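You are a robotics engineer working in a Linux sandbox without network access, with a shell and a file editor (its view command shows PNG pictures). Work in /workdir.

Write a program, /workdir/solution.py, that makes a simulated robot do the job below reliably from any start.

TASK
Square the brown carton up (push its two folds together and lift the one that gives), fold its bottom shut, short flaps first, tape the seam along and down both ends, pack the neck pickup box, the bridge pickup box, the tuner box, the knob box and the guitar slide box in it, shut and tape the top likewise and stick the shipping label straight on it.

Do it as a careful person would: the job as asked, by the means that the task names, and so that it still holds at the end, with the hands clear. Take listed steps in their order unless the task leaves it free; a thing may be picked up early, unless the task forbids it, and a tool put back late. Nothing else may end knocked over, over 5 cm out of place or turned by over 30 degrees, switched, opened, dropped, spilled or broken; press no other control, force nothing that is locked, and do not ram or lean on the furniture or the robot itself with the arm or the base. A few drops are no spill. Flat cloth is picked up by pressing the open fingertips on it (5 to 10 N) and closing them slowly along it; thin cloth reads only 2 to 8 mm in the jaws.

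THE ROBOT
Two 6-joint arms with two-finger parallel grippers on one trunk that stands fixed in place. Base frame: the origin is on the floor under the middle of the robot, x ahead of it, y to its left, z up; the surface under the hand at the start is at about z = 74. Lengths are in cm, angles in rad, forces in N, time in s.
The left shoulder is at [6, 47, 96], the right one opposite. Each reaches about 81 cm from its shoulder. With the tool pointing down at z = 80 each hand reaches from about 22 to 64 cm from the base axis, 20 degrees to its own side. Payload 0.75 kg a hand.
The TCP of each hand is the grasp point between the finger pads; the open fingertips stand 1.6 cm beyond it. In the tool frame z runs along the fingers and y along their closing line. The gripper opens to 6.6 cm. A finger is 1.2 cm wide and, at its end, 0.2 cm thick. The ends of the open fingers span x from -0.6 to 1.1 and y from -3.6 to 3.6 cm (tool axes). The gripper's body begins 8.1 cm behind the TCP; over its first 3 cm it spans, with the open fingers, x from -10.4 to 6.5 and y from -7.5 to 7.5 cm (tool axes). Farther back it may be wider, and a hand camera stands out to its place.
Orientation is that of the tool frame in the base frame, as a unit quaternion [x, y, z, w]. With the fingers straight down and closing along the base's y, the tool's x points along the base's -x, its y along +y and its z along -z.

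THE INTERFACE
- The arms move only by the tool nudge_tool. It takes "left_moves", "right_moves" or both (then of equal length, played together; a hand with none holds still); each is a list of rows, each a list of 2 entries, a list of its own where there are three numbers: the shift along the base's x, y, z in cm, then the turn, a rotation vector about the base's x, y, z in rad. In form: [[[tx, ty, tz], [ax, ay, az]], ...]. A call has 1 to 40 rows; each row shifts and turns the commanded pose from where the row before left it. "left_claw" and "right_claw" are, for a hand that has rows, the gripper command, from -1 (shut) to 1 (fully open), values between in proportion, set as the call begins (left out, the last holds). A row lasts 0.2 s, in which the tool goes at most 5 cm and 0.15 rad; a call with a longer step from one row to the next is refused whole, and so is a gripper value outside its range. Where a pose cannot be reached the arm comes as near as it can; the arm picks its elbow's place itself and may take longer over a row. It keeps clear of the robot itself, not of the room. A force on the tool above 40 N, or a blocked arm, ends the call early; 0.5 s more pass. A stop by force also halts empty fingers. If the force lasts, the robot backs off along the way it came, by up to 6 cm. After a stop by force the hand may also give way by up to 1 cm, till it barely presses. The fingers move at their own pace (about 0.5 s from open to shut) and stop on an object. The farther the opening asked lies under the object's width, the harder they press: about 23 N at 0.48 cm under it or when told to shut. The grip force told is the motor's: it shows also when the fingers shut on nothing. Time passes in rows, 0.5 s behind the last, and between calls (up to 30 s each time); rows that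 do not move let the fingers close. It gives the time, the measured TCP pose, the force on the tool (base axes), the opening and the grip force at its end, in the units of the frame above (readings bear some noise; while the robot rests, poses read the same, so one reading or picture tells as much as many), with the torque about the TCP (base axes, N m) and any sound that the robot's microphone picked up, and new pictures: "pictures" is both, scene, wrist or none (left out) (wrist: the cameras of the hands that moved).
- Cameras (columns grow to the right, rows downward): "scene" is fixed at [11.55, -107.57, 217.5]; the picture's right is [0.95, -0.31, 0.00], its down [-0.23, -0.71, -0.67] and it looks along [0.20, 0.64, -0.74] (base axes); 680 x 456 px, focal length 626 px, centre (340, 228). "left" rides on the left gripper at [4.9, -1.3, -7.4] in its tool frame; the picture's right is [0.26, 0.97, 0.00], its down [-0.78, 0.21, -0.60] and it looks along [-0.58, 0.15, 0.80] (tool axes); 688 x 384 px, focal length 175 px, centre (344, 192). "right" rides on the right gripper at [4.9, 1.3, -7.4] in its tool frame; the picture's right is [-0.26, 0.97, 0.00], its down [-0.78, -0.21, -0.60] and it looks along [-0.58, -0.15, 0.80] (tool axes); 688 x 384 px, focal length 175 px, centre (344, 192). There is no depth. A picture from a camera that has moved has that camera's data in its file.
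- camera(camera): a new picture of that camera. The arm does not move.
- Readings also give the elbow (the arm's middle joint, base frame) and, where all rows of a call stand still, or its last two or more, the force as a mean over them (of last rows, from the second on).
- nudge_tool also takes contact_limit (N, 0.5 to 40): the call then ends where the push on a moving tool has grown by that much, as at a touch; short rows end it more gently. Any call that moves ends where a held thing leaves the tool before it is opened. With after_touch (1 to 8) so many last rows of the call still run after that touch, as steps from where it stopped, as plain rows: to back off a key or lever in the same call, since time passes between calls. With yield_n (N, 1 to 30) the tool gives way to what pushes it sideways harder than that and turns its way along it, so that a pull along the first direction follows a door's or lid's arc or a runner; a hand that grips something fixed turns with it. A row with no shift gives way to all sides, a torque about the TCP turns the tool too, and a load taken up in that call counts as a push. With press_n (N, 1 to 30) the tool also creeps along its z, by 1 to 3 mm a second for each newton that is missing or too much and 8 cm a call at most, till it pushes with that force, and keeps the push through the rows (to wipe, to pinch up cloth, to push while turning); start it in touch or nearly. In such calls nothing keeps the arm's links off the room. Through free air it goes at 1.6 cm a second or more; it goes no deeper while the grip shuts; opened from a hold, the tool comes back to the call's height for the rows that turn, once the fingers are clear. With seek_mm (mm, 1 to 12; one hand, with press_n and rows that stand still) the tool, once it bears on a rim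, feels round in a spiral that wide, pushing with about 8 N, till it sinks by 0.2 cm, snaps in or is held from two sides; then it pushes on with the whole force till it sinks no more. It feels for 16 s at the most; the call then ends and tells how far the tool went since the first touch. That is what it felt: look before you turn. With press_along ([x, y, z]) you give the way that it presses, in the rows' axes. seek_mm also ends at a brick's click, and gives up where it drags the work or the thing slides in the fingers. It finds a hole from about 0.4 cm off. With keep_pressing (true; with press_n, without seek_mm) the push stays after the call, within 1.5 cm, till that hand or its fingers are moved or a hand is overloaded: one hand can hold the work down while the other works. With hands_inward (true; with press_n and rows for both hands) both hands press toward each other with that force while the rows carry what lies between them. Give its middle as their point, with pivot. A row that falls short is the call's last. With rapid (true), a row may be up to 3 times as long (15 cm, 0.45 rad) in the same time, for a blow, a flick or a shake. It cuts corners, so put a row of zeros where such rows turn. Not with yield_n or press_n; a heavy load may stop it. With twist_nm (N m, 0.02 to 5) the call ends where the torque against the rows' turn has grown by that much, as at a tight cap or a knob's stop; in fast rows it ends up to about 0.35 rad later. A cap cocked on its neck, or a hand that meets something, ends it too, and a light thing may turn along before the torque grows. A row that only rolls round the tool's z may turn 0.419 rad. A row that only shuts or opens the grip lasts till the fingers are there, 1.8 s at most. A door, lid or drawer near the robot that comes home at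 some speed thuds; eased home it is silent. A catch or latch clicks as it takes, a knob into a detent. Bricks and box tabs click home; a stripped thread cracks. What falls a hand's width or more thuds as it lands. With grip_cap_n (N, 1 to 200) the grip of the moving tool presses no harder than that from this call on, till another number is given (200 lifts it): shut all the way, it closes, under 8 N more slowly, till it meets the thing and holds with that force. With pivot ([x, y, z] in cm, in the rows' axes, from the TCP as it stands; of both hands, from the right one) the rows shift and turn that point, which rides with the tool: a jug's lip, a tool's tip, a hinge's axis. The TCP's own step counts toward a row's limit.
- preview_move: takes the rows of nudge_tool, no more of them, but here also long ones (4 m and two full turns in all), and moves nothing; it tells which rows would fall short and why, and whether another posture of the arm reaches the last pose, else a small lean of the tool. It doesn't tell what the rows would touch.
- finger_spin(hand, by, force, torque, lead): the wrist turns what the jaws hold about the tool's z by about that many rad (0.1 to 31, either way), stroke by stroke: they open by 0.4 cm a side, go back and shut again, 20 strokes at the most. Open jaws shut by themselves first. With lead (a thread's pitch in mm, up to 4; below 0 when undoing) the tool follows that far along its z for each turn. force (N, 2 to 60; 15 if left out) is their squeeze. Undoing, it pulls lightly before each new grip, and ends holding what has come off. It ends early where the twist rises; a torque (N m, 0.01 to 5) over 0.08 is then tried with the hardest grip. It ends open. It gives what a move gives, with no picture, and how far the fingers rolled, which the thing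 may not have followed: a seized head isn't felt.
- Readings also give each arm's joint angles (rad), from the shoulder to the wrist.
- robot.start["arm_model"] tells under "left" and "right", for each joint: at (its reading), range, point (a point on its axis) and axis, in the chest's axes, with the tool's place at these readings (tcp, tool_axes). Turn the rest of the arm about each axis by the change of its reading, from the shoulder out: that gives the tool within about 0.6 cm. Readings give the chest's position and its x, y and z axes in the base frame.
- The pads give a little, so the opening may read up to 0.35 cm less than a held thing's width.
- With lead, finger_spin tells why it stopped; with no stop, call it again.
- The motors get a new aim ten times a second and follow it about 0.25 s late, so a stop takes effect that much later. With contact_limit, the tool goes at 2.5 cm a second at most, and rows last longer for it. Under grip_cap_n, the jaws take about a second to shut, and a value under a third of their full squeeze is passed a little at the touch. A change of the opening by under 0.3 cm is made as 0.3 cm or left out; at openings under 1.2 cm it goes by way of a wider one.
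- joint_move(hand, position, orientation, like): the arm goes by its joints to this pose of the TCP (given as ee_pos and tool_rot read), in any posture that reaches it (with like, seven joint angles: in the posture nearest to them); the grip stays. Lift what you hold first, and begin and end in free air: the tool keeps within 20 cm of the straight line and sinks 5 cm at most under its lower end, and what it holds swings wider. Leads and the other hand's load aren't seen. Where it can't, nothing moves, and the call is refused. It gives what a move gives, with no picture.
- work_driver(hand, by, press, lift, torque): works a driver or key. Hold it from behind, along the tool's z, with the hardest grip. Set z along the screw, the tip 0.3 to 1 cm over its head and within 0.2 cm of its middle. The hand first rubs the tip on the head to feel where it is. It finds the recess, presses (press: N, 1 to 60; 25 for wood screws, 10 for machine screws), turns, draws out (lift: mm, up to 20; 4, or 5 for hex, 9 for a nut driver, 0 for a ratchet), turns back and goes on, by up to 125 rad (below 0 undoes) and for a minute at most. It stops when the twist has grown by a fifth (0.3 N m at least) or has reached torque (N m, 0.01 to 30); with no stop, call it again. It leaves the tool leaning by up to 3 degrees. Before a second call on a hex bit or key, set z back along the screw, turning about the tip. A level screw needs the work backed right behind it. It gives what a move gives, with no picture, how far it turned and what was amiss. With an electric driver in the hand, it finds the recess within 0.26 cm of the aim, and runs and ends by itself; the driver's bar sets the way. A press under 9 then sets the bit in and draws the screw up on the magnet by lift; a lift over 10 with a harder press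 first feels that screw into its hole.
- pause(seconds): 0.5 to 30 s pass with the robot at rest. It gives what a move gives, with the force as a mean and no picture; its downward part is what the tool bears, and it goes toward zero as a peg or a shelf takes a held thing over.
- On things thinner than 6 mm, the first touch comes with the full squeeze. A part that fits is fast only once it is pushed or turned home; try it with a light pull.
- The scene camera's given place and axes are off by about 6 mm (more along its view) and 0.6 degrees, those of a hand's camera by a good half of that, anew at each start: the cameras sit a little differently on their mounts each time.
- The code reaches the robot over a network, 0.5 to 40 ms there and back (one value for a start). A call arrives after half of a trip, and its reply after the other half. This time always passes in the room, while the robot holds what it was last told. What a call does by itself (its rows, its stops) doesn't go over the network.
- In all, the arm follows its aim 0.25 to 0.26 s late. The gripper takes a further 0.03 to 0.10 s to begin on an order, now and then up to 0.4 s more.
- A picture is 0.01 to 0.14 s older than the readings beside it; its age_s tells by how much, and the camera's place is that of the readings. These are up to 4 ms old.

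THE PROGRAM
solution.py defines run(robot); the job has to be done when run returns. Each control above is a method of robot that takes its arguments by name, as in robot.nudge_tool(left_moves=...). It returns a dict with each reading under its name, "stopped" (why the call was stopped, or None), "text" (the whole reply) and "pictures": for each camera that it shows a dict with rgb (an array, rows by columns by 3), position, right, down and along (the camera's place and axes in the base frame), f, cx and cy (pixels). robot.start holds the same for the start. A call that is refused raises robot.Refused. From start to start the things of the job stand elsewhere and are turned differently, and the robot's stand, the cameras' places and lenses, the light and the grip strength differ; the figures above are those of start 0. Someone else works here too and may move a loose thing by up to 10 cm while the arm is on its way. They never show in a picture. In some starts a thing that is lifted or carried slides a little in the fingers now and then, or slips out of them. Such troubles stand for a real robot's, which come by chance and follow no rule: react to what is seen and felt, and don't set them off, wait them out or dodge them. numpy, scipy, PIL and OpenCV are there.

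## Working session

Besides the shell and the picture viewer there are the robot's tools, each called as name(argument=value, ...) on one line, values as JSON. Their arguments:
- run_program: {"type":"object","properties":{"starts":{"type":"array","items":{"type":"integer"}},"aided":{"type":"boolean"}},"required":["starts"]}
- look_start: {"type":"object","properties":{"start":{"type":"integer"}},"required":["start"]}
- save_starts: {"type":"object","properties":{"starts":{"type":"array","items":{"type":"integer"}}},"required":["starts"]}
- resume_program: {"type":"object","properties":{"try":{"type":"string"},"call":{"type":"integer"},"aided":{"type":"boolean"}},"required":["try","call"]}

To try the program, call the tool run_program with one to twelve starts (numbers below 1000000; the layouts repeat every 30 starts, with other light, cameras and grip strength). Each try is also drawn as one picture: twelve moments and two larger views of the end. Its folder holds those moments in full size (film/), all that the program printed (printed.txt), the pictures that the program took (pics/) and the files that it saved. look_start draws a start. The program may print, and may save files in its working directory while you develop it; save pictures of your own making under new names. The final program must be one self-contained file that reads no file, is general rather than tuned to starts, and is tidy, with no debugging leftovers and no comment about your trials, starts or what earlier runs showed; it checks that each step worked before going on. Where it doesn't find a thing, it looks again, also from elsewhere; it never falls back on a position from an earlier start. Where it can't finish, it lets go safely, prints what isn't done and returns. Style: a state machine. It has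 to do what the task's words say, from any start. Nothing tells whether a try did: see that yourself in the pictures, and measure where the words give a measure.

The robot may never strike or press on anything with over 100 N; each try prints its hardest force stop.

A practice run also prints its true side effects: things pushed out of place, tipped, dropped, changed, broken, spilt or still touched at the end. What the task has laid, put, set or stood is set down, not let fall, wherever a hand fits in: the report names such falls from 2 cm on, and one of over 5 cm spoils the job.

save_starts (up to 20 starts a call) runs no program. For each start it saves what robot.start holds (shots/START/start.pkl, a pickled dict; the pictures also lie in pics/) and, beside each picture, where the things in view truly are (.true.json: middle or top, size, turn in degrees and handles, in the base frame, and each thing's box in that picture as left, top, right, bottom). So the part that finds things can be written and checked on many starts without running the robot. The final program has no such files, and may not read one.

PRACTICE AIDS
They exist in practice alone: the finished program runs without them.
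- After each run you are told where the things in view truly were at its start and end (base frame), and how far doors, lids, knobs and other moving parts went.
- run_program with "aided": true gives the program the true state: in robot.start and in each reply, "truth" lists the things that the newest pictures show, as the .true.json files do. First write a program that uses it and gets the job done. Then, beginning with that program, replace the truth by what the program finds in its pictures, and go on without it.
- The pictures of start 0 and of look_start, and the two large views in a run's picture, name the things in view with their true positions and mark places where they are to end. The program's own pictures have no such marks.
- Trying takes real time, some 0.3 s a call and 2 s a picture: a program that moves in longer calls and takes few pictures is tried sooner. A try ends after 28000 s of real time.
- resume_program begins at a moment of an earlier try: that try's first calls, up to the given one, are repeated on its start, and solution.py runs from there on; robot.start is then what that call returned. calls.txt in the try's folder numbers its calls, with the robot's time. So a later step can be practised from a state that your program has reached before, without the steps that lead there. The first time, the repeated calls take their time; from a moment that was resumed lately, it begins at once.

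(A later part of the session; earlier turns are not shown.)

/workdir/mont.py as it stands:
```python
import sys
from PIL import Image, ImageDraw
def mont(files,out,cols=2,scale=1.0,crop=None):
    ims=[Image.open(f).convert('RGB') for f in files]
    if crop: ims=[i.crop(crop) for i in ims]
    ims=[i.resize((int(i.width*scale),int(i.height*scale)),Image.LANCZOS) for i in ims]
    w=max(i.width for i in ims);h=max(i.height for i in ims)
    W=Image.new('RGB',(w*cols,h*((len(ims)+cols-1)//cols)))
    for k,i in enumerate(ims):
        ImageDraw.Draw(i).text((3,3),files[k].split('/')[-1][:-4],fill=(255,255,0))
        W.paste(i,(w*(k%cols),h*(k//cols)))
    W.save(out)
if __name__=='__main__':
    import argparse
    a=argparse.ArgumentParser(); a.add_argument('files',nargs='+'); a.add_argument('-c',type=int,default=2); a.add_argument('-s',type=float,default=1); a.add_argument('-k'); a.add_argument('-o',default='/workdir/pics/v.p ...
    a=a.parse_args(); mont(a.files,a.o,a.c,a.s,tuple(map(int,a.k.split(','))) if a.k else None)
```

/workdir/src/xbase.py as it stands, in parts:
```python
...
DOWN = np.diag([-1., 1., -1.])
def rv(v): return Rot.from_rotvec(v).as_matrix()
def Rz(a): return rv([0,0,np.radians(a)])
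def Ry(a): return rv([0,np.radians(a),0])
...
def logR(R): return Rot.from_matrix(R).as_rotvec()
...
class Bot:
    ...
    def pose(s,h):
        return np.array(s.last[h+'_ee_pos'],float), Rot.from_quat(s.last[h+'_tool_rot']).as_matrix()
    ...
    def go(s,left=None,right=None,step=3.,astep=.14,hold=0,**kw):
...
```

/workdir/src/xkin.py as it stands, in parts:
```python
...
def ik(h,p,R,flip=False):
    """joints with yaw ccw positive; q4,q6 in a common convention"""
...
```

run_program(starts=[0], aided=true)

```text
start 0: the program ran to its end; ended at 69 s after 46 calls; force stops 3, the hardest at 57 N; side effects: none; picture: runs/006_start0/film.png
truly, at the start (base frame, cm): neck pickup box middle [37.0, 30.8, 75.8], turned -94.0 degrees; brown carton inside top [44.1, 16.1, 82.3], turned -85.0 degrees; bridge pickup box middle [45.2, 35.9, 75.8], turned 108.0 degrees; tuner box middle [42.2, 47.8, 75.7], turned 68.0 degrees; knob box middle [52.7, 52.9, 75.3], turned -149.0 degrees; guitar slide box middle [56.1, -40.3, 75.5], turned -136.0 degrees; shipping label middle [62.1, 35.0, 81.5], turned -97.0 degrees; brown carton back bottom flap middle [40.8, -0.3, 75.1], turned to 0.0 degrees (shut 90.0, open 0.0); brown carton back wall middle [49.9, 0.5, 75.1], turned to 178.0 degrees (shut 90.0, open 0.0); brown carton front bottom flap middle [39.5, 15.7, 74.2], turned to 0.0 degrees (shut 90.0, open 0.0); brown carton left bottom flap middle [39.6, 18.7, 74.8], turned to 0.0 degrees (shut 90.0, open 0.0); brown carton back top flap middle [59.0, 1.2, 75.1], turned to 0.0 degrees (shut 90.0, open 0.0); brown carton left wall middle [48.3, 19.4, 74.8], turned to 2.0 degrees (shut 90.0, open 0.0); red tape gun middle [50.7, -21.4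, 76.9], turned 6.0 degrees; brown carton front top flap middle [57.7, 17.2, 74.2], turned to 0.0 degrees (shut 90.0, open 0.0); brown carton left top flap middle [57.0, 20.2, 74.8], turned to 0.0 degrees (shut 90.0, open 0.0)
truly, at the end (base frame, cm): neck pickup box middle [37.0, 30.8, 75.8], turned -94.0 degrees; brown carton inside top [44.1, 16.1, 82.3], turned -85.0 degrees; bridge pickup box middle [45.2, 35.9, 75.8], turned 108.0 degrees; tuner box middle [42.2, 47.8, 75.7], turned 68.0 degrees; knob box middle [52.7, 52.9, 75.3], turned -149.0 degrees; guitar slide box middle [56.1, -40.3, 75.5], turned -136.0 degrees; shipping label middle [62.1, 35.0, 81.5], turned -97.0 degrees; red tape gun middle [50.5, -21.5, 76.9], turned -2.0 degrees; brown carton right bottom flap middle [41.4, -3.2, 74.5], turned to -0.0 degrees (shut 90.0, open 0.0); brown carton back bottom flap middle [40.8, -0.3, 75.1], turned to 0.0 degrees (shut 90.0, open 0.0); brown carton back wall middle [49.9, 0.5, 75.1], turned to 178.0 degrees (shut 90.0, open 0.0); brown carton back top flap middle [59.0, 1.2, 75.1], turned to 0.0 degrees (shut 90.0, open 0.0); brown carton left bottom flap middle [39.6, 18.7, 74.8], turned to 0.0 degrees (shut 90.0, open 0.0); brown carton front bottom flap middle [39.5, 15.7, 74.2], turned to 0.0 degrees (shut 90.0, open 0.0); brown carton left wall middle [48.3, 19.4, 74.8], turned to 2.0 degrees (shut 90.0, open 0.0); brown carton left top flap middle [57.0, 20.2, 74.8], turned to 0.0 degrees (shut 90.0, open 0.0)
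truly, parts that move: brown carton back bottom flap turns from 90 (shut) to 0 (open) degrees: 0 at the start, 0 to 0 on the way, 0 at the end; brown carton back wall turns from 90 (shut) to 0 (open) degrees: 178 at the start, 178 to 178 on the way, 178 at the end; brown carton front bottom flap turns from 90 (shut) to 0 (open) degrees: 0 at the start, 0 to 0 on the way, 0 at the end; brown carton left bottom flap turns from 90 (shut) to 0 (open) degrees: 0 at the start, 0 to 0 on the way, 0 at the end; brown carton back top flap turns from 90 (shut) to 0 (open) degrees: 0 at the start, 0 to 0 on the way, 0 at the end; brown carton left wall turns from 90 (shut) to 0 (open) degrees: 2 at the start, 2 to 2 on the way, 2 at the end; brown carton front top flap turns from 90 (shut) to 0 (open) degrees: 0 at the start, 0 to 0 on the way, 0 at the end; brown carton left top flap turns from 90 (shut) to 0 (open) degrees: 0 at the start, 0 to 0 on the way, 0 at the end
e measured one
 right t 45.4 p [ 45.35 -23.43  78.38] err [0. 0. 0.] rerr [0. 0. 0.] F [-0.1, 1.2, 2.8] T [-0.01, 0.29, 0.03] w 5.0 0.0 q [ 0.77  0.59  0.    2.21 -2.24  0.74  2.8 ] stopped in row 2 (right hand): the force on the tool passed its limit at 57 N (the readings are from after the stop); the commanded pose is now the measured one
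 right t 46.9 p [ 45.4  -23.52  78.39] err [ 0.05 -0.09  0.01] rerr [ 0.17 -0.15 -0.3 ] F [1.3, 0.3, 0.5] T [-0.08, 0.28, 0.09] w 2.18 23.0 q [ 0.77  0.59  0.    2.21 -2.24  0.74  2.8 ] 
   gun [49.7, -21.4, 77.3] 4.0 6 [[40.5, -23.8, 76.3]] [72.8, 81.7]
 right t 48.2 p [ 45.26 -23.85  80.76] err [-0.44 -0.26 -1.54] rerr [-0.8   1.34 -0.04] F [2.6, 4.5, -12.1] T [-0.18, 0.09, 0.01] w 2.18 22.4 q [ 0.77  0.49  0.    2.21 -2.06  0.65  2.63] 
   gun [49.6, -21.9, 79.4] 2.0 3 [[40.3, -23.9, 78.9]] [75.7, 83.2]
 right t 50.0 p [ 45.25 -23.86  80.78] err [-0.45 -0.27 -1.52] rerr [-0.85  1.33 -0.19] F [3.2, 3.6, -13.2] T [-0.12, 0.08, 0.02] w 2.18 23.1 q [ 0.77  0.49  0.    2.21 -2.06  0.65  2.63] 
   gun [49.6, -21.9, 79.5] 2.0 3 [[40.3, -23.9, 78.9]] [75.7, 83.2]
STOP stopped in row 6 (right hand): the force on the tool passed its limit at 40 N (the readings are from after the stop); the commanded pose is now the measured one
   gun [50.4, -21.5, 76.9] 2.0 0 [[41.1, -23.6, 76.9]] [74.0, 79.8]
== tilt -30 [0.46 0.96 1.13 0.21 1.53 0.36]
 right t 59.1 p [ 44.66 -23.43  76.73] err [0.19 0.04 0.73] rerr [ 0.32 -0.67  0.05] F [-9.6, -5.4, 11.9] T [0.28, -0.59, -0.03] w 4.94 0.1 q [0.46 0.94 0.   1.14 0.21 1.53 0.36] 
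 right t 59.8 p [ 44.71 -23.38  76.69] err [0.4  0.12 1.27] rerr [ 0.87 -0.91  0.74] F [-1.1, -1.8, 15.8] T [0.49, -0.7, 0.07] w 4.89 0.2 q [0.46 0.94 0.   1.14 0.21 1.53 0.35] 
 right t 61.3 p [ 44.46 -23.06  76.46] err [0.15 0.44 1.04] rerr [ 0.59 -0.78  0.58] F [-6.4, -2.5, 13.1] T [0.16, -1.2, 0.03] w 2.18 23.1 q [0.47 0.95 0.   1.14 0.21 1.53 0.36] 
   gun [50.5, -21.2, 76.9] -1.0 0 [[41.2, -22.7, 76.9]] [74.0, 79.8]
 right t 63.3 p [ 43.81 -23.72  80.25] err [-0.66 -0.25 -1.75] rerr [-1.48  1.91 -0.31] F [1.4, 1.2, -8.9] T [-0.08, -0.28, 0.08] w 2.18 23.2 q [0.46 0.89 0.   1.14 0.2  1.64 0.4 ] 
   gun [50.0, -21.8, 79.4] -1.0 11 [[40.8, -23.4, 81.1]] [73.6, 85.2]
 right t 65.0 p [ 43.82 -23.7   80.35] err [-0.65 -0.23 -1.65] rerr [-1.48  1.77 -0.31] F [2.6, 1.9, -9.2] T [-0.07, -0.04, 0.02] w 2.18 22.6 q [0.46 0.89 0.   1.14 0.2  1.64 0.4 ] 
   gun [50.0, -21.8, 79.4] -1.0 11 [[40.8, -23.4, 81.2]] [73.5, 85.3]
```

```bash
cd /workdir; cut -c1-200 $(ls -d runs/* | tail -1)/printed.txt
```

```text
   gun [50.7, -21.4, 76.9] 6.0 0 [[41.5, -24.1, 76.9]] [74.0, 79.8]
== tilt 0 [0.53 0.69 1.58 0.   0.87 0.42]
 right t 5.2 p [ 46.12 -23.73  76.96] err [-0.19 -0.1   0.96] rerr [ 0.92 -0.07 -0.16] F [1.9, 1.9, 2.8] T [-0.17, 0.15, 0.08] w 5.0 0.0 q [0.52 0.66 0.   1.6  0.02 0.87 0.41] 
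 right t 5.9 p [ 45.97 -23.81  76.04] err [-0.49 -0.26  0.81] rerr [ 0.67  0.38 -0.16] F [-3.7, -1.8, 3.8] T [-0.18, 0.12, 0.07] w 5.0 0.0 q [0.52 0.68 0.   1.6  0.02 0.86 0.41] 
 right t 7.4 p [ 46.02 -23.77  76.04] err [-0.44 -0.22  0.81] rerr [ 0.9   0.28 -0.04] F [-5.3, -3.6, 3.3] T [0.25, -0.2, 0.06] w 2.21 23.4 q [0.52 0.68 0.   1.6  0.02 0.86 0.4 ] 
   gun [50.7, -21.3, 76.9] 5.0 0 [[41.5, -23.9, 76.9]] [74.0, 79.8]
 right t 9.4 p [ 45.26 -24.16  80.73] err [-1.05 -0.53 -1.27] rerr [-0.46  2.16 -0.03] F [1.6, 0.8, -10.2] T [0.05, 0.01, -0.02] w 2.18 23.0 q [0.52 0.58 0.   1.59 0.01 1.   0.41] 
   gun [50.2, -21.9, 80.3] 3.0 14 [[41.3, -24.1, 82.5]] [73.8, 86.8]
 right t 11.1 p [ 45.28 -24.14  80.85] err [-1.03 -0.51 -1.15] rerr [-0.46  2.16 -0.03] F [0.4, 0.1, -9.0] T [0.01, -0.03, 0.0] w 2.18 23.3 q [0.52 0.58 0.   1.59 0.01 1.   0.41] 
   gun [50.2, -21.8, 80.4] 3.0 14 [[41.3, -24.1, 82.7]] [73.8, 86.9]
   gun [50.7, -21.4, 76.9] 3.0 0 [[41.4, -23.6, 76.9]] [74.0, 79.8]
== tilt 30 [ 0.65  0.57  1.98 -1.09  0.32  1.61]
 right t 18.5 p [ 46.12 -23.57  76.9 ] err [-0.08 -0.17  0.9 ] rerr [ 0.7  -0.14  0.15] F [-0.5, 0.0, 3.7] T [-0.07, 0.04, -0.14] w 4.98 0.0 q [ 0.65  0.54  0.    1.99 -1.06  0.31  1.57] 
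 right t 19.2 p [ 45.94 -23.63  76.02] err [-0.32 -0.37  0.74] rerr [0.47 0.22 0.09] F [-3.9, -2.8, 4.0] T [-0.12, 0.0, -0.16] w 4.98 0.0 q [ 0.65  0.56  0.    1.99 -1.1   0.31  1.61] 
 right t 20.7 p [ 46.02 -23.59  76.07] err [-0.24 -0.33  0.79] rerr [0.64 0.11 0.37] F [-3.2, -4.2, 4.1] T [0.17, -0.03, 0.19] w 2.16 22.9 q [ 0.64  0.56  0.    1.99 -1.11  0.3   1.61] 
   gun [50.7, -21.2, 76.9] 2.0 0 [[41.4, -23.3, 76.9]] [74.0, 79.8]
 right t 22.7 p [ 45.37 -24.01  80.9 ] err [-0.83 -0.61 -1.1 ] rerr [-0.75  1.85  0.49] F [4.0, 3.3, -10.8] T [0.0, 0.22, 0.14] w 2.16 22.4 q [ 0.65  0.42  0.    2.   -0.73  0.41  1.21] 
   gun [50.4, -21.7, 81.2] 2.0 7 [[41.2, -23.8, 82.4]] [76.4, 86.0]
 right t 24.4 p [ 45.37 -24.01  80.94] err [-0.83 -0.61 -1.06] rerr [-0.64  1.86  0.52] F [4.5, 2.6, -12.2] T [0.02, 0.24, 0.1] w 2.16 23.1 q [ 0.65  0.42  0.    2.   -0.73  0.41  1.21] 
   gun [50.4, -21.7, 81.3] 2.0 7 [[41.2, -23.7, 82.4]] [76.5, 86.1]
   gun [50.4, -21.4, 76.9] 1.0 0 [[41.1, -23.3, 76.9]] [74.0, 79.8]
== tilt 45 [ 0.74  0.61  2.09 -1.93  0.52  2.54]
 right t 31.4 p [ 45.36 -23.49  76.84] err [-0.47 -0.25  0.84] rerr [0.66 0.08 1.01] F [-4.3, -3.3, 6.9] T [0.1, 0.44, 0.05] w 4.98 0.0 q [ 0.73  0.57  0.    2.13 -1.97  0.51  2.56] 
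 right t 32.1 p [ 45.52 -23.23  76.4 ] err [-0.69 -0.19  1.07] rerr [0.09 0.08 1.77] F [-14.8, -10.8, 20.7] T [0.36, 1.72, 0.58] w 4.98 0.2 q [ 0.74  0.59  0.    2.12 -1.98  0.51  2.56] 
 right t 33.6 p [ 45.61 -23.19  76.46] err [-0.6  -0.15  1.13] rerr [-0.1  -0.07  1.94] F [-12.4, -9.5, 20.7] T [0.24, 2.34, 0.82] w 2.21 23.2 q [ 0.74  0.59  0.    2.11 -1.97  0.51  2.55] 
   gun [50.1, -21.1, 77.3] 2.0 6 [[40.9, -23.2, 76.3]] [72.8, 81.8]
 right t 35.6 p [ 45.38 -23.59  81.18] err [-0.45 -0.35 -0.82] rerr [-0.84  1.05  1.01] F [6.4, 6.0, -11.9] T [-0.26, 0.12, -0.03] w 2.21 22.2 q [ 0.74  0.43  0.    2.13 -1.66  0.47  2.21] 
   gun [50.0, -21.4, 82.0] 2.0 5 [[40.8, -23.4, 81.2]] [77.7, 86.3]
 right t 37.3 p [ 45.35 -23.62  81.22] err [-0.48 -0.38 -0.78] rerr [-0.76  1.2   0.8 ] F [6.5, 7.3, -12.3] T [-0.24, 0.14, -0.04] w 2.21 22.6 q [ 0.74  0.43  0.    2.13 -1.66  0.47  2.21] 
   gun [50.0, -21.5, 82.0] 2.0 5 [[40.7, -23.5, 81.2]] [77.8, 86.3]
   gun [50.0, -21.6, 76.9] 3.0 0 [[40.8, -23.8, 76.9]] [74.0, 79.8]
== tilt 55 [ 0.77  0.65  2.17 -2.22  0.74  2.83]
STOP stopped in row 6 (right hand): the force on the tool passed its limit at 40 N (the readings are from after the stop); the commanded pose is now the measured one
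 right t 44.5 p [ 45.26 -23.58  78.24] err [0. 0. 0.] rerr [0. 0. 0.] F [-1.3, 1.2, 2.4] T [0.0, 0.51, 0.1] w 5.0 0.1 q [ 0.77  0.59  0.    2.21 -2.23  0.73  2.8 ] stopped in row 6 (right hand): the f
STOP stopped in row 2 (right hand): the force on the tool passed its limit at 57 N (the readings are from after the stop); the commanded pose is now the measured one
 right t 45.4 p [ 45.35 -23.43  78.38] err [0. 0. 0.] rerr [0. 0. 0.] F [-0.1, 1.2, 2.8] T [-0.01, 0.29, 0.03] w 5.0 0.0 q [ 0.77  0.59  0.    2.21 -2.24  0.74  2.8 ] stopped in row 2 (right hand): th
 right t 46.9 p [ 45.4  -23.52  78.39] err [ 0.05 -0.09  0.01] rerr [ 0.17 -0.15 -0.3 ] F [1.3, 0.3, 0.5] T [-0.08, 0.28, 0.09] w 2.18 23.0 q [ 0.77  0.59  0.    2.21 -2.24  0.74  2.8 ] 
   gun [49.7, -21.4, 77.3] 4.0 6 [[40.5, -23.8, 76.3]] [72.8, 81.7]
 right t 48.2 p [ 45.26 -23.85  80.76] err [-0.44 -0.26 -1.54] rerr [-0.8   1.34 -0.04] F [2.6, 4.5, -12.1] T [-0.18, 0.09, 0.01] w 2.18 22.4 q [ 0.77  0.49  0.    2.21 -2.06  0.65  2.63] 
   gun [49.6, -21.9, 79.4] 2.0 3 [[40.3, -23.9, 78.9]] [75.7, 83.2]
 right t 50.0 p [ 45.25 -23.86  80.78] err [-0.45 -0.27 -1.52] rerr [-0.85  1.33 -0.19] F [3.2, 3.6, -13.2] T [-0.12, 0.08, 0.02] w 2.18 23.1 q [ 0.77  0.49  0.    2.21 -2.06  0.65  2.63] 
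   gun [49.6, -21.9, 79.5] 2.0 3 [[40.3, -23.9, 78.9]] [75.7, 83.2]
STOP stopped in row 6 (right hand): the force on the tool passed its limit at 40 N (the readings are from after the stop); the commanded pose is now the measured one
   gun [50.4, -21.5, 76.9] 2.0 0 [[41.1, -23.6, 76.9]] [74.0, 79.8]
== tilt -30 [0.46 0.96 1.13 0.21 1.53 0.36]
 right t 59.1 p [ 44.66 -23.43  76.73] err [0.19 0.04 0.73] rerr [ 0.32 -0.67  0.05] F [-9.6, -5.4, 11.9] T [0.28, -0.59, -0.03] w 4.94 0.1 q [0.46 0.94 0.   1.14 0.21 1.53 0.36] 
 right t 59.8 p [ 44.71 -23.38  76.69] err [0.4  0.12 1.27] rerr [ 0.87 -0.91  0.74] F [-1.1, -1.8, 15.8] T [0.49, -0.7, 0.07] w 4.89 0.2 q [0.46 0.94 0.   1.14 0.21 1.53 0.35] 
 right t 61.3 p [ 44.46 -23.06  76.46] err [0.15 0.44 1.04] rerr [ 0.59 -0.78  0.58] F [-6.4, -2.5, 13.1] T [0.16, -1.2, 0.03] w 2.18 23.1 q [0.47 0.95 0.   1.14 0.21 1.53 0.36] 
   gun [50.5, -21.2, 76.9] -1.0 0 [[41.2, -22.7, 76.9]] [74.0, 79.8]
 right t 63.3 p [ 43.81 -23.72  80.25] err [-0.66 -0.25 -1.75] rerr [-1.48  1.91 -0.31] F [1.4, 1.2, -8.9] T [-0.08, -0.28, 0.08] w 2.18 23.2 q [0.46 0.89 0.   1.14 0.2  1.64 0.4 ] 
   gun [50.0, -21.8, 79.4] -1.0 11 [[40.8, -23.4, 81.1]] [73.6, 85.2]
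 right t 65.0 p [ 43.82 -23.7   80.35] err [-0.65 -0.23 -1.65] rerr [-1.48  1.77 -0.31] F [2.6, 1.9, -9.2] T [-0.07, -0.04, 0.02] w 2.18 22.6 q [0.46 0.89 0.   1.14 0.2  1.64 0.4 ] 
   gun [50.0, -21.8, 79.4] -1.0 11 [[40.8, -23.4, 81.2]] [73.5, 85.3]
```

```bash
cd /workdir && cat >> src/xbase.py <<'E'
import builtins
_LOG=open('log.txt','w')
def print(*a): builtins.print(*a,file=_LOG); _LOG.flush()
def sh(b,h,tag=''):
    p,R=b.pose(h); c=b.cmd[h]
    print(tag,h[0],'p',p.round(1),'e',(p-c[0]).round(1),'re',np.degrees(logR(R@c[1].T)).round(0),'F',np.round(b.last[h+'_wrist_force']),'w',b.last[h+'_grip_width'])
def cart(b,tag=''):
    T={t['name']:t for t in b.last['truth']}
    s=' '.join(''.join(w[0] for w in n.split()[2:])+'=%.0f'%t['now'] for n,t in sorted(T.items()) if 'now' in t)
    c=T.get('brown carton'); i=T.get('brown carton inside')
    print(tag,'t',b.last['time_s'],s,(c['centre'],c['yaw'],c['tilt']) if c else '', (i['top'],i['yaw']) if i else '')
def tool(az,tilt,roll=0): return Rz(az)@Ry(-tilt)@DOWN@Rz(roll)
def tip(p,R): return (np.array(p,float)-1.6*R[:,2],R)
E
cat > src/e4.py <<'E'
def run(robot):
    b=Bot(robot)
    C=np.array([48.6,16.4,74.]); U=Rz(-85)@[1,0,0]; V=Rz(5)@[1,0,0]; W=np.array([0,0,1.])
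    P=lambda u,v,w: C+u*U+v*V+w*W
    RL=tool(-85,22,180-0) ; RL=tool(-85,22,-90)
    RR=tool(60,20,0)
    print(ik('left',*tip(P(-12.5,0,0),RL)))
    b.go(left=tip(P(-12.5,0,8),RL),right=tip(P(28.7,0,8),RR),left_claw=-1,right_claw=-1,pictures='both')
    b.go(left=tip(P(-12.5,0,-.7),RL),right=tip(P(28.7,0,-.7),RR),step=1.5,hold=1,pictures='both'); sh(b,'left');sh(b,'right'); cart(b)
    b.go(left=tip(P(-11.,0,-.5),RL),right=tip(P(26.5,0,-.5),RR),step=.5,hold=1); sh(b,'left');sh(b,'right'); cart(b)
    for th in (5,10,15,20,30,40,50,60):
        r=15.6; t=np.radians(th)
        RR=tool(60,20+th*.6,0)
        b.go(right=tip(P(11+r*np.cos(t),0,r*np.sin(t)-.2),RR),step=.7,pictures='both' if th in(20,60) else 'none'); sh(b,'left');sh(b,'right'); cart(b,th)
    b.go(right=tip(P(25,0,14),RR),step=1); cart(b,'rel')
    b.go(right=(None,None),hold=10,pictures='both'); cart(b,'rel')
E
cat src/xbase.py src/xkin.py src/e4.py > solution.py; cat > last.sh <<'E'
#!/bin/bash
d=$(ls -dt /workdir/runs/*/ | head -1); echo $d; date; cut -c1-${1:-220} $(find $d -name log.txt); cd $d/pics; ls *.png | tr '\n' ' '
E
chmod +x last.sh
```

```text
(no output)
```

run_program(starts=[0], aided=true)

```text
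start 0: the program ran to its end; ended at 20 s after 13 calls; force stops 0; side effects: none; picture: runs/007_start0/film.png
truly, at the start (base frame, cm): neck pickup box middle [37.0, 30.8, 75.8], turned -94.0 degrees; brown carton inside top [44.1, 16.1, 82.3], turned -85.0 degrees; bridge pickup box middle [45.2, 35.9, 75.8], turned 108.0 degrees; tuner box middle [42.2, 47.8, 75.7], turned 68.0 degrees; knob box middle [52.7, 52.9, 75.3], turned -149.0 degrees; guitar slide box middle [56.1, -40.3, 75.5], turned -136.0 degrees; shipping label middle [62.1, 35.0, 81.5], turned -97.0 degrees; brown carton back bottom flap middle [40.8, -0.3, 75.1], turned to 0.0 degrees (shut 90.0, open 0.0); brown carton back wall middle [49.9, 0.5, 75.1], turned to 178.0 degrees (shut 90.0, open 0.0); brown carton front bottom flap middle [39.5, 15.7, 74.2], turned to 0.0 degrees (shut 90.0, open 0.0); brown carton left bottom flap middle [39.6, 18.7, 74.8], turned to 0.0 degrees (shut 90.0, open 0.0); brown carton back top flap middle [59.0, 1.2, 75.1], turned to 0.0 degrees (shut 90.0, open 0.0); brown carton left wall middle [48.3, 19.4, 74.8], turned to 2.0 degrees (shut 90.0, open 0.0); red tape gun middle [50.7, -21.4, 76.9], turned 6.0 degrees; brown carton front top flap middle [57.7, 17.2, 74.2], turned to 0.0 degrees (shut 90.0, open 0.0); brown carton left top flap middle [57.0, 20.2, 74.8], turned to 0.0 degrees (shut 90.0, open 0.0)
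truly, at the end (base frame, cm): brown carton middle [48.5, 16.8, 74.2], turned -85.0 degrees; neck pickup box middle [36.9, 31.1, 75.8], turned -93.0 degrees; brown carton inside top [44.1, 16.4, 82.4], turned -85.0 degrees; bridge pickup box middle [45.2, 35.9, 75.8], turned 108.0 degrees; tuner box middle [42.2, 47.8, 75.7], turned 68.0 degrees; knob box middle [52.7, 52.9, 75.3], turned -149.0 degrees; guitar slide box middle [56.1, -40.3, 75.5], turned -136.0 degrees; shipping label middle [62.1, 35.0, 81.5], turned -97.0 degrees; brown carton left wall middle [48.2, 19.8, 74.8], turned to 2.0 degrees (shut 90.0, open 0.0); brown carton left top flap middle [56.9, 20.6, 74.8], turned to 0.0 degrees (shut 90.0, open 0.0); brown carton left bottom flap middle [39.5, 19.0, 74.8], turned to 0.1 degrees (shut 90.0, open 0.0); brown carton front top flap middle [57.6, 17.6, 74.2], turned to 0.0 degrees (shut 90.0, open 0.0); brown carton front bottom flap middle [39.4, 15.9, 74.2], turned to -0.0 degrees (shut 90.0, open 0.0); red tape gun middle [50.7, -21.4, 76.9], turned 6.0 degrees; brown carton right wall middle [50.3, -2.2, 74.5], turned to 2.0 degrees (shut 90.0, open 0.0); brown carton back wall middle [50.0, 0.9, 75.1], turned to 178.0 degrees (shut 90.0, open 0.0)
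truly, parts that move: brown carton back bottom flap turns from 90 (shut) to 0 (open) degrees: 0 at the start, 0 to 0.1 on the way, 0.1 at the end; brown carton back wall turns from 90 (shut) to 0 (open) degrees: 178 at the start, 178 to 178 on the way, 178 at the end; brown carton front bottom flap turns from 90 (shut) to 0 (open) degrees: 0 at the start, 0 to 0 on the way, -0 at the end; brown carton left bottom flap turns from 90 (shut) to 0 (open) degrees: 0 at the start, 0 to 0.1 on the way, 0.1 at the end; brown carton back top flap turns from 90 (shut) to 0 (open) degrees: 0 at the start, 0 to 0.1 on the way, 0.1 at the end; brown carton left wall turns from 90 (shut) to 0 (open) degrees: 2 at the start, 2 to 2 on the way, 2 at the end; brown carton front top flap turns from 90 (shut) to 0 (open) degrees: 0 at the start, 0 to 0 on the way, 0 at the end; brown carton left top flap turns from 90 (shut) to 0 (open) degrees: 0 at the start, 0 to 0 on the way, 0 at the end
```

```bash
/workdir/last.sh
```

```text
/workdir/runs/007_start0/
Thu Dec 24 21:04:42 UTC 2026
[-0.24  0.63  1.8  -0.6   0.67  0.14]
 l p [47.4 28.8 75.8] e [-0.  -0.6  1. ] re [-1. -1.  1.] F [-4. -1. 16.] w 0.0
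 r p [ 50.5 -11.8  76.4] e [-0.4  0.8  1.6] re [1. 0. 2.] F [-0.  1.  9.] w 0.0
 t 4.3 bbf=0 bw=178 lbf=0 ltf=0 lw=2 rbf=-0 rw=2 ([48.6, 16.4, 74.2], -85.0, 0) ([44.1, 16.1, 82.3], -85.0)
 l p [47.4 28.4 75.5] e [-0.1  0.5  0.5] re [-0. -0.  1.] F [-12.   5.  15.] w 0.0
 r p [ 50.6 -11.   75.7] e [-0.1 -0.6  0.7] re [ 1.  1. -0.] F [-10.  -8.   8.] w 0.0
 t 6.0 bbf=0 bw=178 lbf=0 ltf=0 lw=2 rbf=-0 rw=2 ([48.5, 16.8, 74.4], -85.0, 1) ([44.1, 16.3, 82.6], -85.0)
 l p [47.4 28.4 75.5] e [-0.1  0.5  0.5] re [-0. -0.  1.] F [-11.   6.  14.] w 0.0
 r p [ 50.  -11.2  75.6] e [-0.6 -0.6 -1.1] re [-0.  3.  0.] F [11.  7. -6.] w 0.0
5 t 7.3 bbf=0 bw=178 lbf=0 ltf=0 lw=2 rbf=-0 rw=2 ([48.4, 16.8, 74.3], -85.0, 0) ([44.0, 16.4, 82.4], -85.0)
 l p [47.4 28.4 75.5] e [-0.1  0.5  0.5] re [-0. -0.  1.] F [-11.   6.  14.] w 0.0
 r p [ 50.  -11.1  76.7] e [-0.5 -0.6 -1.2] re [-0.  3.  0.] F [12.  7. -6.] w 0.0
10 t 8.3 bbf=0 bw=178 lbf=0 ltf=0 lw=2 rbf=-0 rw=2 ([48.5, 16.8, 74.5], -85.0, 1) ([44.1, 16.6, 82.7], -85.0)
 l p [47.4 28.4 75.5] e [-0.1  0.5  0.5] re [-0. -0.  1.] F [-11.   6.  14.] w 0.0
 r p [ 50.2 -11.   78. ] e [-0.3 -0.8 -1.3] re [-0.  2.  0.] F [10.  7. -7.] w 0.0
15 t 9.4 bbf=0 bw=178 lbf=0 ltf=0 lw=2 rbf=-0 rw=2 ([48.5, 16.8, 74.8], -85.0, 2) ([44.1, 16.8, 83.0], -85.0)
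 l p [47.4 28.4 75.5] e [-0.1  0.5  0.5] re [-0. -0.  1.] F [-11.   5.  14.] w 0.0
 r p [ 49.9 -10.2  79.5] e [-0.5 -0.4 -1. ] re [-0.  3.  1.] F [11.  7. -5.] w 0.0
20 t 10.3 bw=178 lbf=0 ltf=0 lw=2 rbf=-0 rtf=-0 rw=2 ([48.5, 16.8, 74.2], -85.0, 0) ([44.1, 16.4, 82.4], -85.0)
 l p [47.4 28.4 75.5] e [-0.1  0.5  0.5] re [-0. -0.  1.] F [-10.   6.  14.] w 0.0
 r p [49.9 -9.3 81.8] e [-0.4 -0.4 -1.1] re [-0.  2.  1.] F [10.  7. -5.] w 0.0
30 t 11.7 bw=178 lbf=0 ltf=0 lw=2 rbf=-0 rtf=-0 rw=2 ([48.5, 16.8, 74.2], -85.0, 0) ([44.1, 16.4, 82.4], -85.0)
 l p [47.5 28.4 75.5] e [-0.1  0.5  0.5] re [-0. -0.  1.] F [-10.   5.  14.] w 0.0
 r p [49.9 -7.8 83.9] e [-0.2 -0.4 -1.1] re [-0.  2.  1.] F [11.  7. -6.] w 0.0
40 t 13.0 bw=178 ftf=0 lbf=0 ltf=0 lw=2 rbf=-0 rtf=-0 rw=2 ([48.5, 16.8, 74.2], -85.0, 0) ([44.1, 16.4, 82.4], -85.0)
 l p [47.5 28.4 75.5] e [-0.1  0.5  0.5] re [-0. -0.  1.] F [-9.  6. 15.] w 0.0
 r p [49.7 -6.  85.6] e [-0.1 -0.4 -1.1] re [-0.  2.  1.] F [10.  6. -6.] w 0.0
50 t 14.3 bw=178 fbf=-0 ftf=0 lbf=0 ltf=0 lw=2 rbf=-0 rw=2 ([48.5, 16.8, 74.2], -85.0, 0) ([44.1, 16.4, 82.4], -85.0)
 l p [47.5 28.4 75.5] e [-0.1  0.5  0.5] re [-0. -0.  1.] F [-10.   5.  15.] w 0.0
 r p [49.4 -3.7 87.3] e [-0.2 -0.2 -0.9] re [-0.  2.  1.] F [ 7.  5. -4.] w 0.0
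60 t 15.6 bbf=0 btf=0 bw=178 fbf=-0 lbf=0 ltf=0 lw=2 rtf=-0 ([48.5, 16.8, 74.2], -85.0, 0) ([44.1, 16.4, 82.4], -85.0)
rel t 17.5 bw=178 fbf=-0 lbf=0 ltf=0 lw=2 rtf=-0 ([48.5, 16.8, 74.2], -85.0, 0) ([44.1, 16.4, 82.4], -85.0)
rel t 20.3 bw=178 fbf=-0 ftf=0 lbf=0 ltf=0 lw=2 rw=2 ([48.5, 16.8, 74.2], -85.0, 0) ([44.1, 16.4, 82.4], -85.0)
000_left.png 000_right.png 000_scene.png 001_left.png 001_right.png 001_scene.png 002_left.png 002_right.png 002_scene.png 008_right.png 008_scene.png 012_right.png 012_scene.png 014_right.png 014_scene.png 
```

```bash
cd /workdir && cat >> src/xbase.py <<'E'
def settle(b,n=2,tol=.2,g=.9,**T):
    for i in range(n):
        N={}
        for h,t in T.items():
            p,R=b.pose(h); e=t[0]-p; r=logR(t[1]@R.T)
            if np.linalg.norm(e)>tol or np.linalg.norm(r)>.02: N[h]=(b.cmd[h][0]+g*e, rv(g*r)@b.cmd[h][1])
        if not N: break
        b.go(**N)
def reach(b,n=2,step=3.,kw={},**T):
    b.go(**T,step=step,**kw); settle(b,n,**T)
def shift(b,step=1.,kw={},**D):
    return b.go(**{h:(b.cmd[h][0]+np.array(d,float),None) for h,d in D.items()},step=step,**kw)
E
cat > src/e4.py <<'E'
def run(robot):
    b=Bot(robot)
    C=np.array([48.6,16.4,74.]); U=Rz(-85)@[1,0,0]; V=Rz(5)@[1,0,0]; W=np.array([0,0,1.])
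    P=lambda u,v,w: C+u*U+v*V+w*W
    RL=tool(-85,22,-90)
    RR=tool(60,20,0)
    b.go(left=tip(P(-12.2,0,8),RL),right=tip(P(28.5,0,8),RR),left_claw=-1,right_claw=-1,pictures='both')
    reach(b,left=tip(P(-12.2,0,.2),RL),right=tip(P(28.5,0,.2),RR),step=1.5); sh(b,'left');sh(b,'right'); cart(b)
    shift(b,left=[0,0,-.3],right=[0,0,-.3],kw=dict(pictures='both'))
    for i in range(8):
        shift(b,left=U*.6,right=-U*.6,step=.3); sh(b,'left');sh(b,'right'); cart(b)
    b.go(right=(None,None),pictures='both'); cart(b,'rel')
E
cat src/xbase.py src/xkin.py src/e4.py > solution.py
```

```text
(no output)
```

run_program(starts=[0], aided=true)

```text
start 0: the program ran to its end; ended at 16 s after 14 calls; force stops 1, the hardest at 40 N; side effects: ship carton is still touched; ship carton back is still touched; picture: runs/008_start0/film.png
truly, at the start (base frame, cm): neck pickup box middle [37.0, 30.8, 75.8], turned -94.0 degrees; brown carton inside top [44.1, 16.1, 82.3], turned -85.0 degrees; bridge pickup box middle [45.2, 35.9, 75.8], turned 108.0 degrees; tuner box middle [42.2, 47.8, 75.7], turned 68.0 degrees; knob box middle [52.7, 52.9, 75.3], turned -149.0 degrees; guitar slide box middle [56.1, -40.3, 75.5], turned -136.0 degrees; shipping label middle [62.1, 35.0, 81.5], turned -97.0 degrees; brown carton back bottom flap middle [40.8, -0.3, 75.1], turned to 0.0 degrees (shut 90.0, open 0.0); brown carton back wall middle [49.9, 0.5, 75.1], turned to 178.0 degrees (shut 90.0, open 0.0); brown carton front bottom flap middle [39.5, 15.7, 74.2], turned to 0.0 degrees (shut 90.0, open 0.0); brown carton left bottom flap middle [39.6, 18.7, 74.8], turned to 0.0 degrees (shut 90.0, open 0.0); brown carton back top flap middle [59.0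, 1.2, 75.1], turned to 0.0 degrees (shut 90.0, open 0.0); brown carton left wall middle [48.3, 19.4, 74.8], turned to 2.0 degrees (shut 90.0, open 0.0); red tape gun middle [50.7, -21.4, 76.9], turned 6.0 degrees; brown carton front top flap middle [57.7, 17.2, 74.2], turned to 0.0 degrees (shut 90.0, open 0.0); brown carton left top flap middle [57.0, 20.2, 74.8], turned to 0.0 degrees (shut 90.0, open 0.0)
truly, at the end (base frame, cm): brown carton middle [49.2, 16.8, 74.2], turned -83.0 degrees; neck pickup box middle [36.8, 31.1, 75.8], turned -93.0 degrees; brown carton inside top [44.8, 16.3, 82.4], turned -83.0 degrees; bridge pickup box middle [45.2, 35.9, 75.8], turned 108.0 degrees; tuner box middle [42.2, 47.8, 75.7], turned 68.0 degrees; knob box middle [52.7, 52.9, 75.3], turned -149.0 degrees; guitar slide box middle [56.1, -40.3, 75.5], turned -136.0 degrees; shipping label middle [62.1, 35.0, 81.5], turned -97.0 degrees; brown carton left wall middle [48.8, 19.8, 74.9], turned to 2.0 degrees (shut 90.0, open 0.0); brown carton right wall middle [51.5, -2.0, 74.4], turned to 2.0 degrees (shut 90.0, open 0.0); red tape gun middle [50.8, -21.6, 76.9], turned 6.0 degrees; brown carton back wall middle [51.1, 1.0, 75.1], turned to 178.0 degrees (shut 90.0, open 0.0); brown carton right bottom flap middle [42.8, -3.1, 74.4], turned to -0.0 degrees (shut 90.0, open 0.0); brown carton left top flap middle [57.5, 20.9, 74.9], turned to 0.0 degrees (shut 90.0, open 0.0); brown carton left bottom flap middle [40.1, 18.8, 74.9], turned to 0.0 degrees (shut 90.0, open 0.0); brown carton back bottom flap middle [42.1, -0.1, 75.1], turned to 0.0 degrees (shut 90.0, open 0.0)
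truly, parts that move: brown carton back bottom flap turns from 90 (shut) to 0 (open) degrees: 0 at the start, 0 to 0 on the way, 0 at the end; brown carton back wall turns from 90 (shut) to 0 (open) degrees: 178 at the start, 178 to 178 on the way, 178 at the end; brown carton front bottom flap turns from 90 (shut) to 0 (open) degrees: 0 at the start, 0 to 0 on the way, 0 at the end; brown carton left bottom flap turns from 90 (shut) to 0 (open) degrees: 0 at the start, 0 to 0 on the way, 0 at the end; brown carton back top flap turns from 90 (shut) to 0 (open) degrees: 0 at the start, 0 to 0 on the way, 0 at the end; brown carton left wall turns from 90 (shut) to 0 (open) degrees: 2 at the start, 2 to 2 on the way, 2 at the end; brown carton front top flap turns from 90 (shut) to 0 (open) degrees: 0 at the start, 0 to 0 on the way, 0 at the end; brown carton left top flap turns from 90 (shut) to 0 (open) degrees: 0 at the start, 0 to 0 on the way, 0 at the end
```

```bash
/workdir/last.sh
```

```text
/workdir/runs/008_start0/
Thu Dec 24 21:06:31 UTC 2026
 l p [47.4 28.8 75.8] e [-0.4 -0.6  0.7] re [-1. -1.  1.] F [-7. -1. 10.] w 0.0
 r p [ 50.4 -11.6  76. ] e [-1.   1.6  1.8] re [ 2. -0.  3.] F [-6.  2. 11.] w 0.0
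 t 5.6 bw=178 lbf=0 ltf=0 lw=2 rbf=-0 rtf=-0 rw=2 ([48.6, 16.4, 74.2], -85.0, 0) ([44.1, 16.1, 82.3], -85.0)
 l p [47.6 28.6 75.5] e [-0.3 -0.3  0.6] re [-1. -1.  1.] F [-6. -1. 12.] w 0.0
 r p [ 50.6 -11.3  75.9] e [-0.8  1.2  1.9] re [2. 0. 1.] F [-13.  -5.  16.] w 0.0
 t 7.5 bbf=0 bw=178 lbf=0 ltf=0 lw=2 rbf=-0 rw=2 ([48.6, 16.6, 74.2], -85.0, 0) ([44.2, 16.2, 82.4], -85.0)
 l p [47.6 28.6 75.5] e [-0.3  0.3  0.6] re [-1. -0.  1.] F [-13.   6.  18.] w 0.0
 r p [ 50.8 -11.   75.6] e [-0.5  0.9  1.7] re [2. 0. 1.] F [-12.  -6.  15.] w 0.0
 t 8.6 bbf=0 bw=178 lbf=0 ltf=0 lw=2 rbf=-0 rw=2 ([48.5, 16.8, 74.3], -84.0, 1) ([44.1, 16.3, 82.5], -84.0)
 l p [47.6 28.6 75.5] e [-0.4  0.9  0.6] re [-0. -0.  1.] F [-19.  10.  23.] w 0.0
 r p [ 50.8 -10.9  75.5] e [-0.4  0.4  1.6] re [2. 1. 1.] F [-13.  -9.  16.] w 0.0
 t 9.8 bbf=0 bw=178 lbf=0 ltf=0 lw=2 rbf=-0 rw=2 ([48.5, 17.0, 74.3], -84.0, 1) ([44.1, 16.4, 82.5], -84.0)
 l p [47.6 28.6 75.5] e [-0.4  1.5  0.6] re [-0.  0.  1.] F [-25.  14.  24.] w 0.0
 r p [ 50.9 -10.9  75.5] e [-0.3 -0.2  1.6] re [1. 1. 0.] F [-18. -14.  20.] w 0.0
 t 10.9 bbf=0 bw=178 lbf=0 ltf=0 lw=2 rbf=-0 rw=2 ([48.5, 17.0, 74.3], -84.0, 1) ([44.1, 16.4, 82.5], -84.0)
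STOP stopped in row 3 (left hand): the force on the tool passed its limit at 40 N (the readings are from after the stop); the commanded pose is now the measured one
 l p [47.7 28.4 75.6] e [0. 0. 0.] re [0. 0. 0.] F [-0.  0.  2.] w 0.0
 r p [ 51.4 -11.4  75.6] e [0. 0. 0.] re [0. 0. 0.] F [ 0. -2.  4.] w 0.0
 t 12.0 bbf=0 bw=178 lbf=0 ltf=0 lw=2 rbf=-0 rw=2 ([48.7, 16.4, 74.3], -83.0, 1) ([44.3, 15.8, 82.5], -83.0)
 l p [47.7 28.4 75.6] e [-0.   0.5 -0. ] re [0. 0. 0.] F [-9.  4.  3.] w 0.0
 r p [ 51.3 -11.2  75.6] e [-0.1 -0.4  0. ] re [-0. -0.  0.] F [ -9. -10.   3.] w 0.0
 t 13.1 bbf=0 bw=178 lbf=0 ltf=0 lw=2 rbf=-0 rw=2 ([48.8, 16.7, 74.3], -84.0, 0) ([44.3, 16.1, 82.4], -84.0)
 l p [47.8 28.4 75.6] e [-0.   1.2 -0.1] re [0. 0. 1.] F [-10.   7.   4.] w 0.0
 r p [ 51.6 -11.   75.8] e [ 0.3 -0.8  0.2] re [-0. -0. -0.] F [-11. -12.   4.] w 0.0
 t 14.2 bbf=0 bw=178 lbf=0 ltf=0 lw=2 rbf=-0 rw=2 ([48.9, 16.8, 74.3], -83.0, 0) ([44.5, 16.2, 82.4], -83.0)
 l p [48.  28.4 75.5] e [ 0.2  1.8 -0.1] re [1. 0. 1.] F [-14.  10.   7.] w 0.0
 r p [ 52.  -11.   75.7] e [ 0.8 -1.4  0.1] re [-0. -0. -1.] F [-10. -14.   3.] w 0.0
 t 15.3 bbf=0 bw=178 lbf=0 ltf=0 lw=2 rbf=-0 rw=2 ([49.2, 16.8, 74.2], -83.0, 0) ([44.7, 16.3, 82.4], -83.0)
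rel t 16.1 bbf=0 bw=178 lbf=0 ltf=0 lw=2 rbf=-0 rw=2 ([49.2, 16.8, 74.2], -83.0, 0) ([44.8, 16.3, 82.4], -83.0)
000_left.png 000_right.png 000_scene.png 001_left.png 001_right.png 001_scene.png 005_left.png 005_right.png 005_scene.png 015_right.png 015_scene.png 
```

```bash
cd /workdir/runs/008_start0/pics; python3 /workdir/mont.py 005_left.png 005_right.png 015_scene.png 015_right.png -c 2 -s 1.1
```

```text
(no output)
```

View /workdir/pics/v.png

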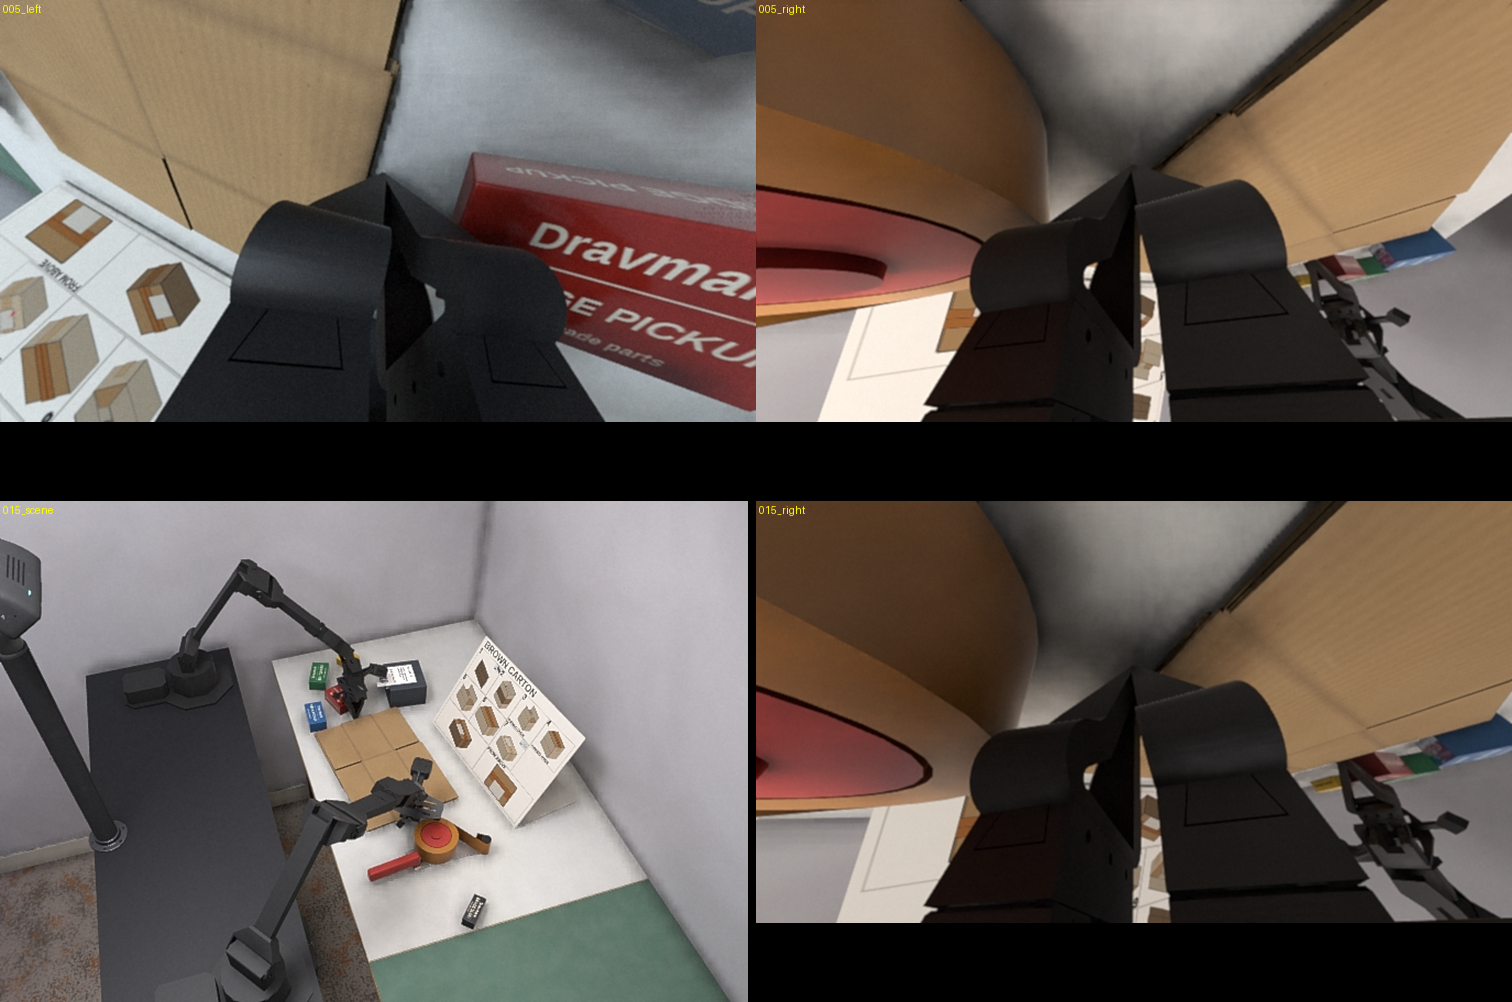

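```bash
cd /workdir && cat > src/e4.py <<'E'
def run(robot):
    b=Bot(robot)
    C=np.array([48.6,16.4,74.]); U=Rz(-85)@[1,0,0]; V=Rz(5)@[1,0,0]; W=np.array([0,0,1.])
    P=lambda u,v,w: C+u*U+v*V+w*W
    RL=tool(-85,22,-90)
    RR=tool(30,15,0)
    b.go(left=tip(P(-12.2,0,8),RL),right=tip(P(28.5,0,8),RR),left_claw=-1,right_claw=-1,pictures='both')
    reach(b,left=tip(P(-12.2,0,.2),RL),right=tip(P(28.5,0,.1),RR),step=1.5); sh(b,'left');sh(b,'right'); cart(b)
    shift(b,left=U*2.2+W*.3,right=-U*3+W*.6,step=.3); sh(b,'left');sh(b,'right'); cart(b)
    for i in range(10):
        shift(b,left=U*.2*(i<3),right=-U*.3+W*.8,step=.3); sh(b,'left');sh(b,'right'); cart(b)
    b.go(right=(None,None),pictures='both'); cart(b,'rel')
E
cat src/xbase.py src/xkin.py src/e4.py > solution.py
```

```text
(no output)
```

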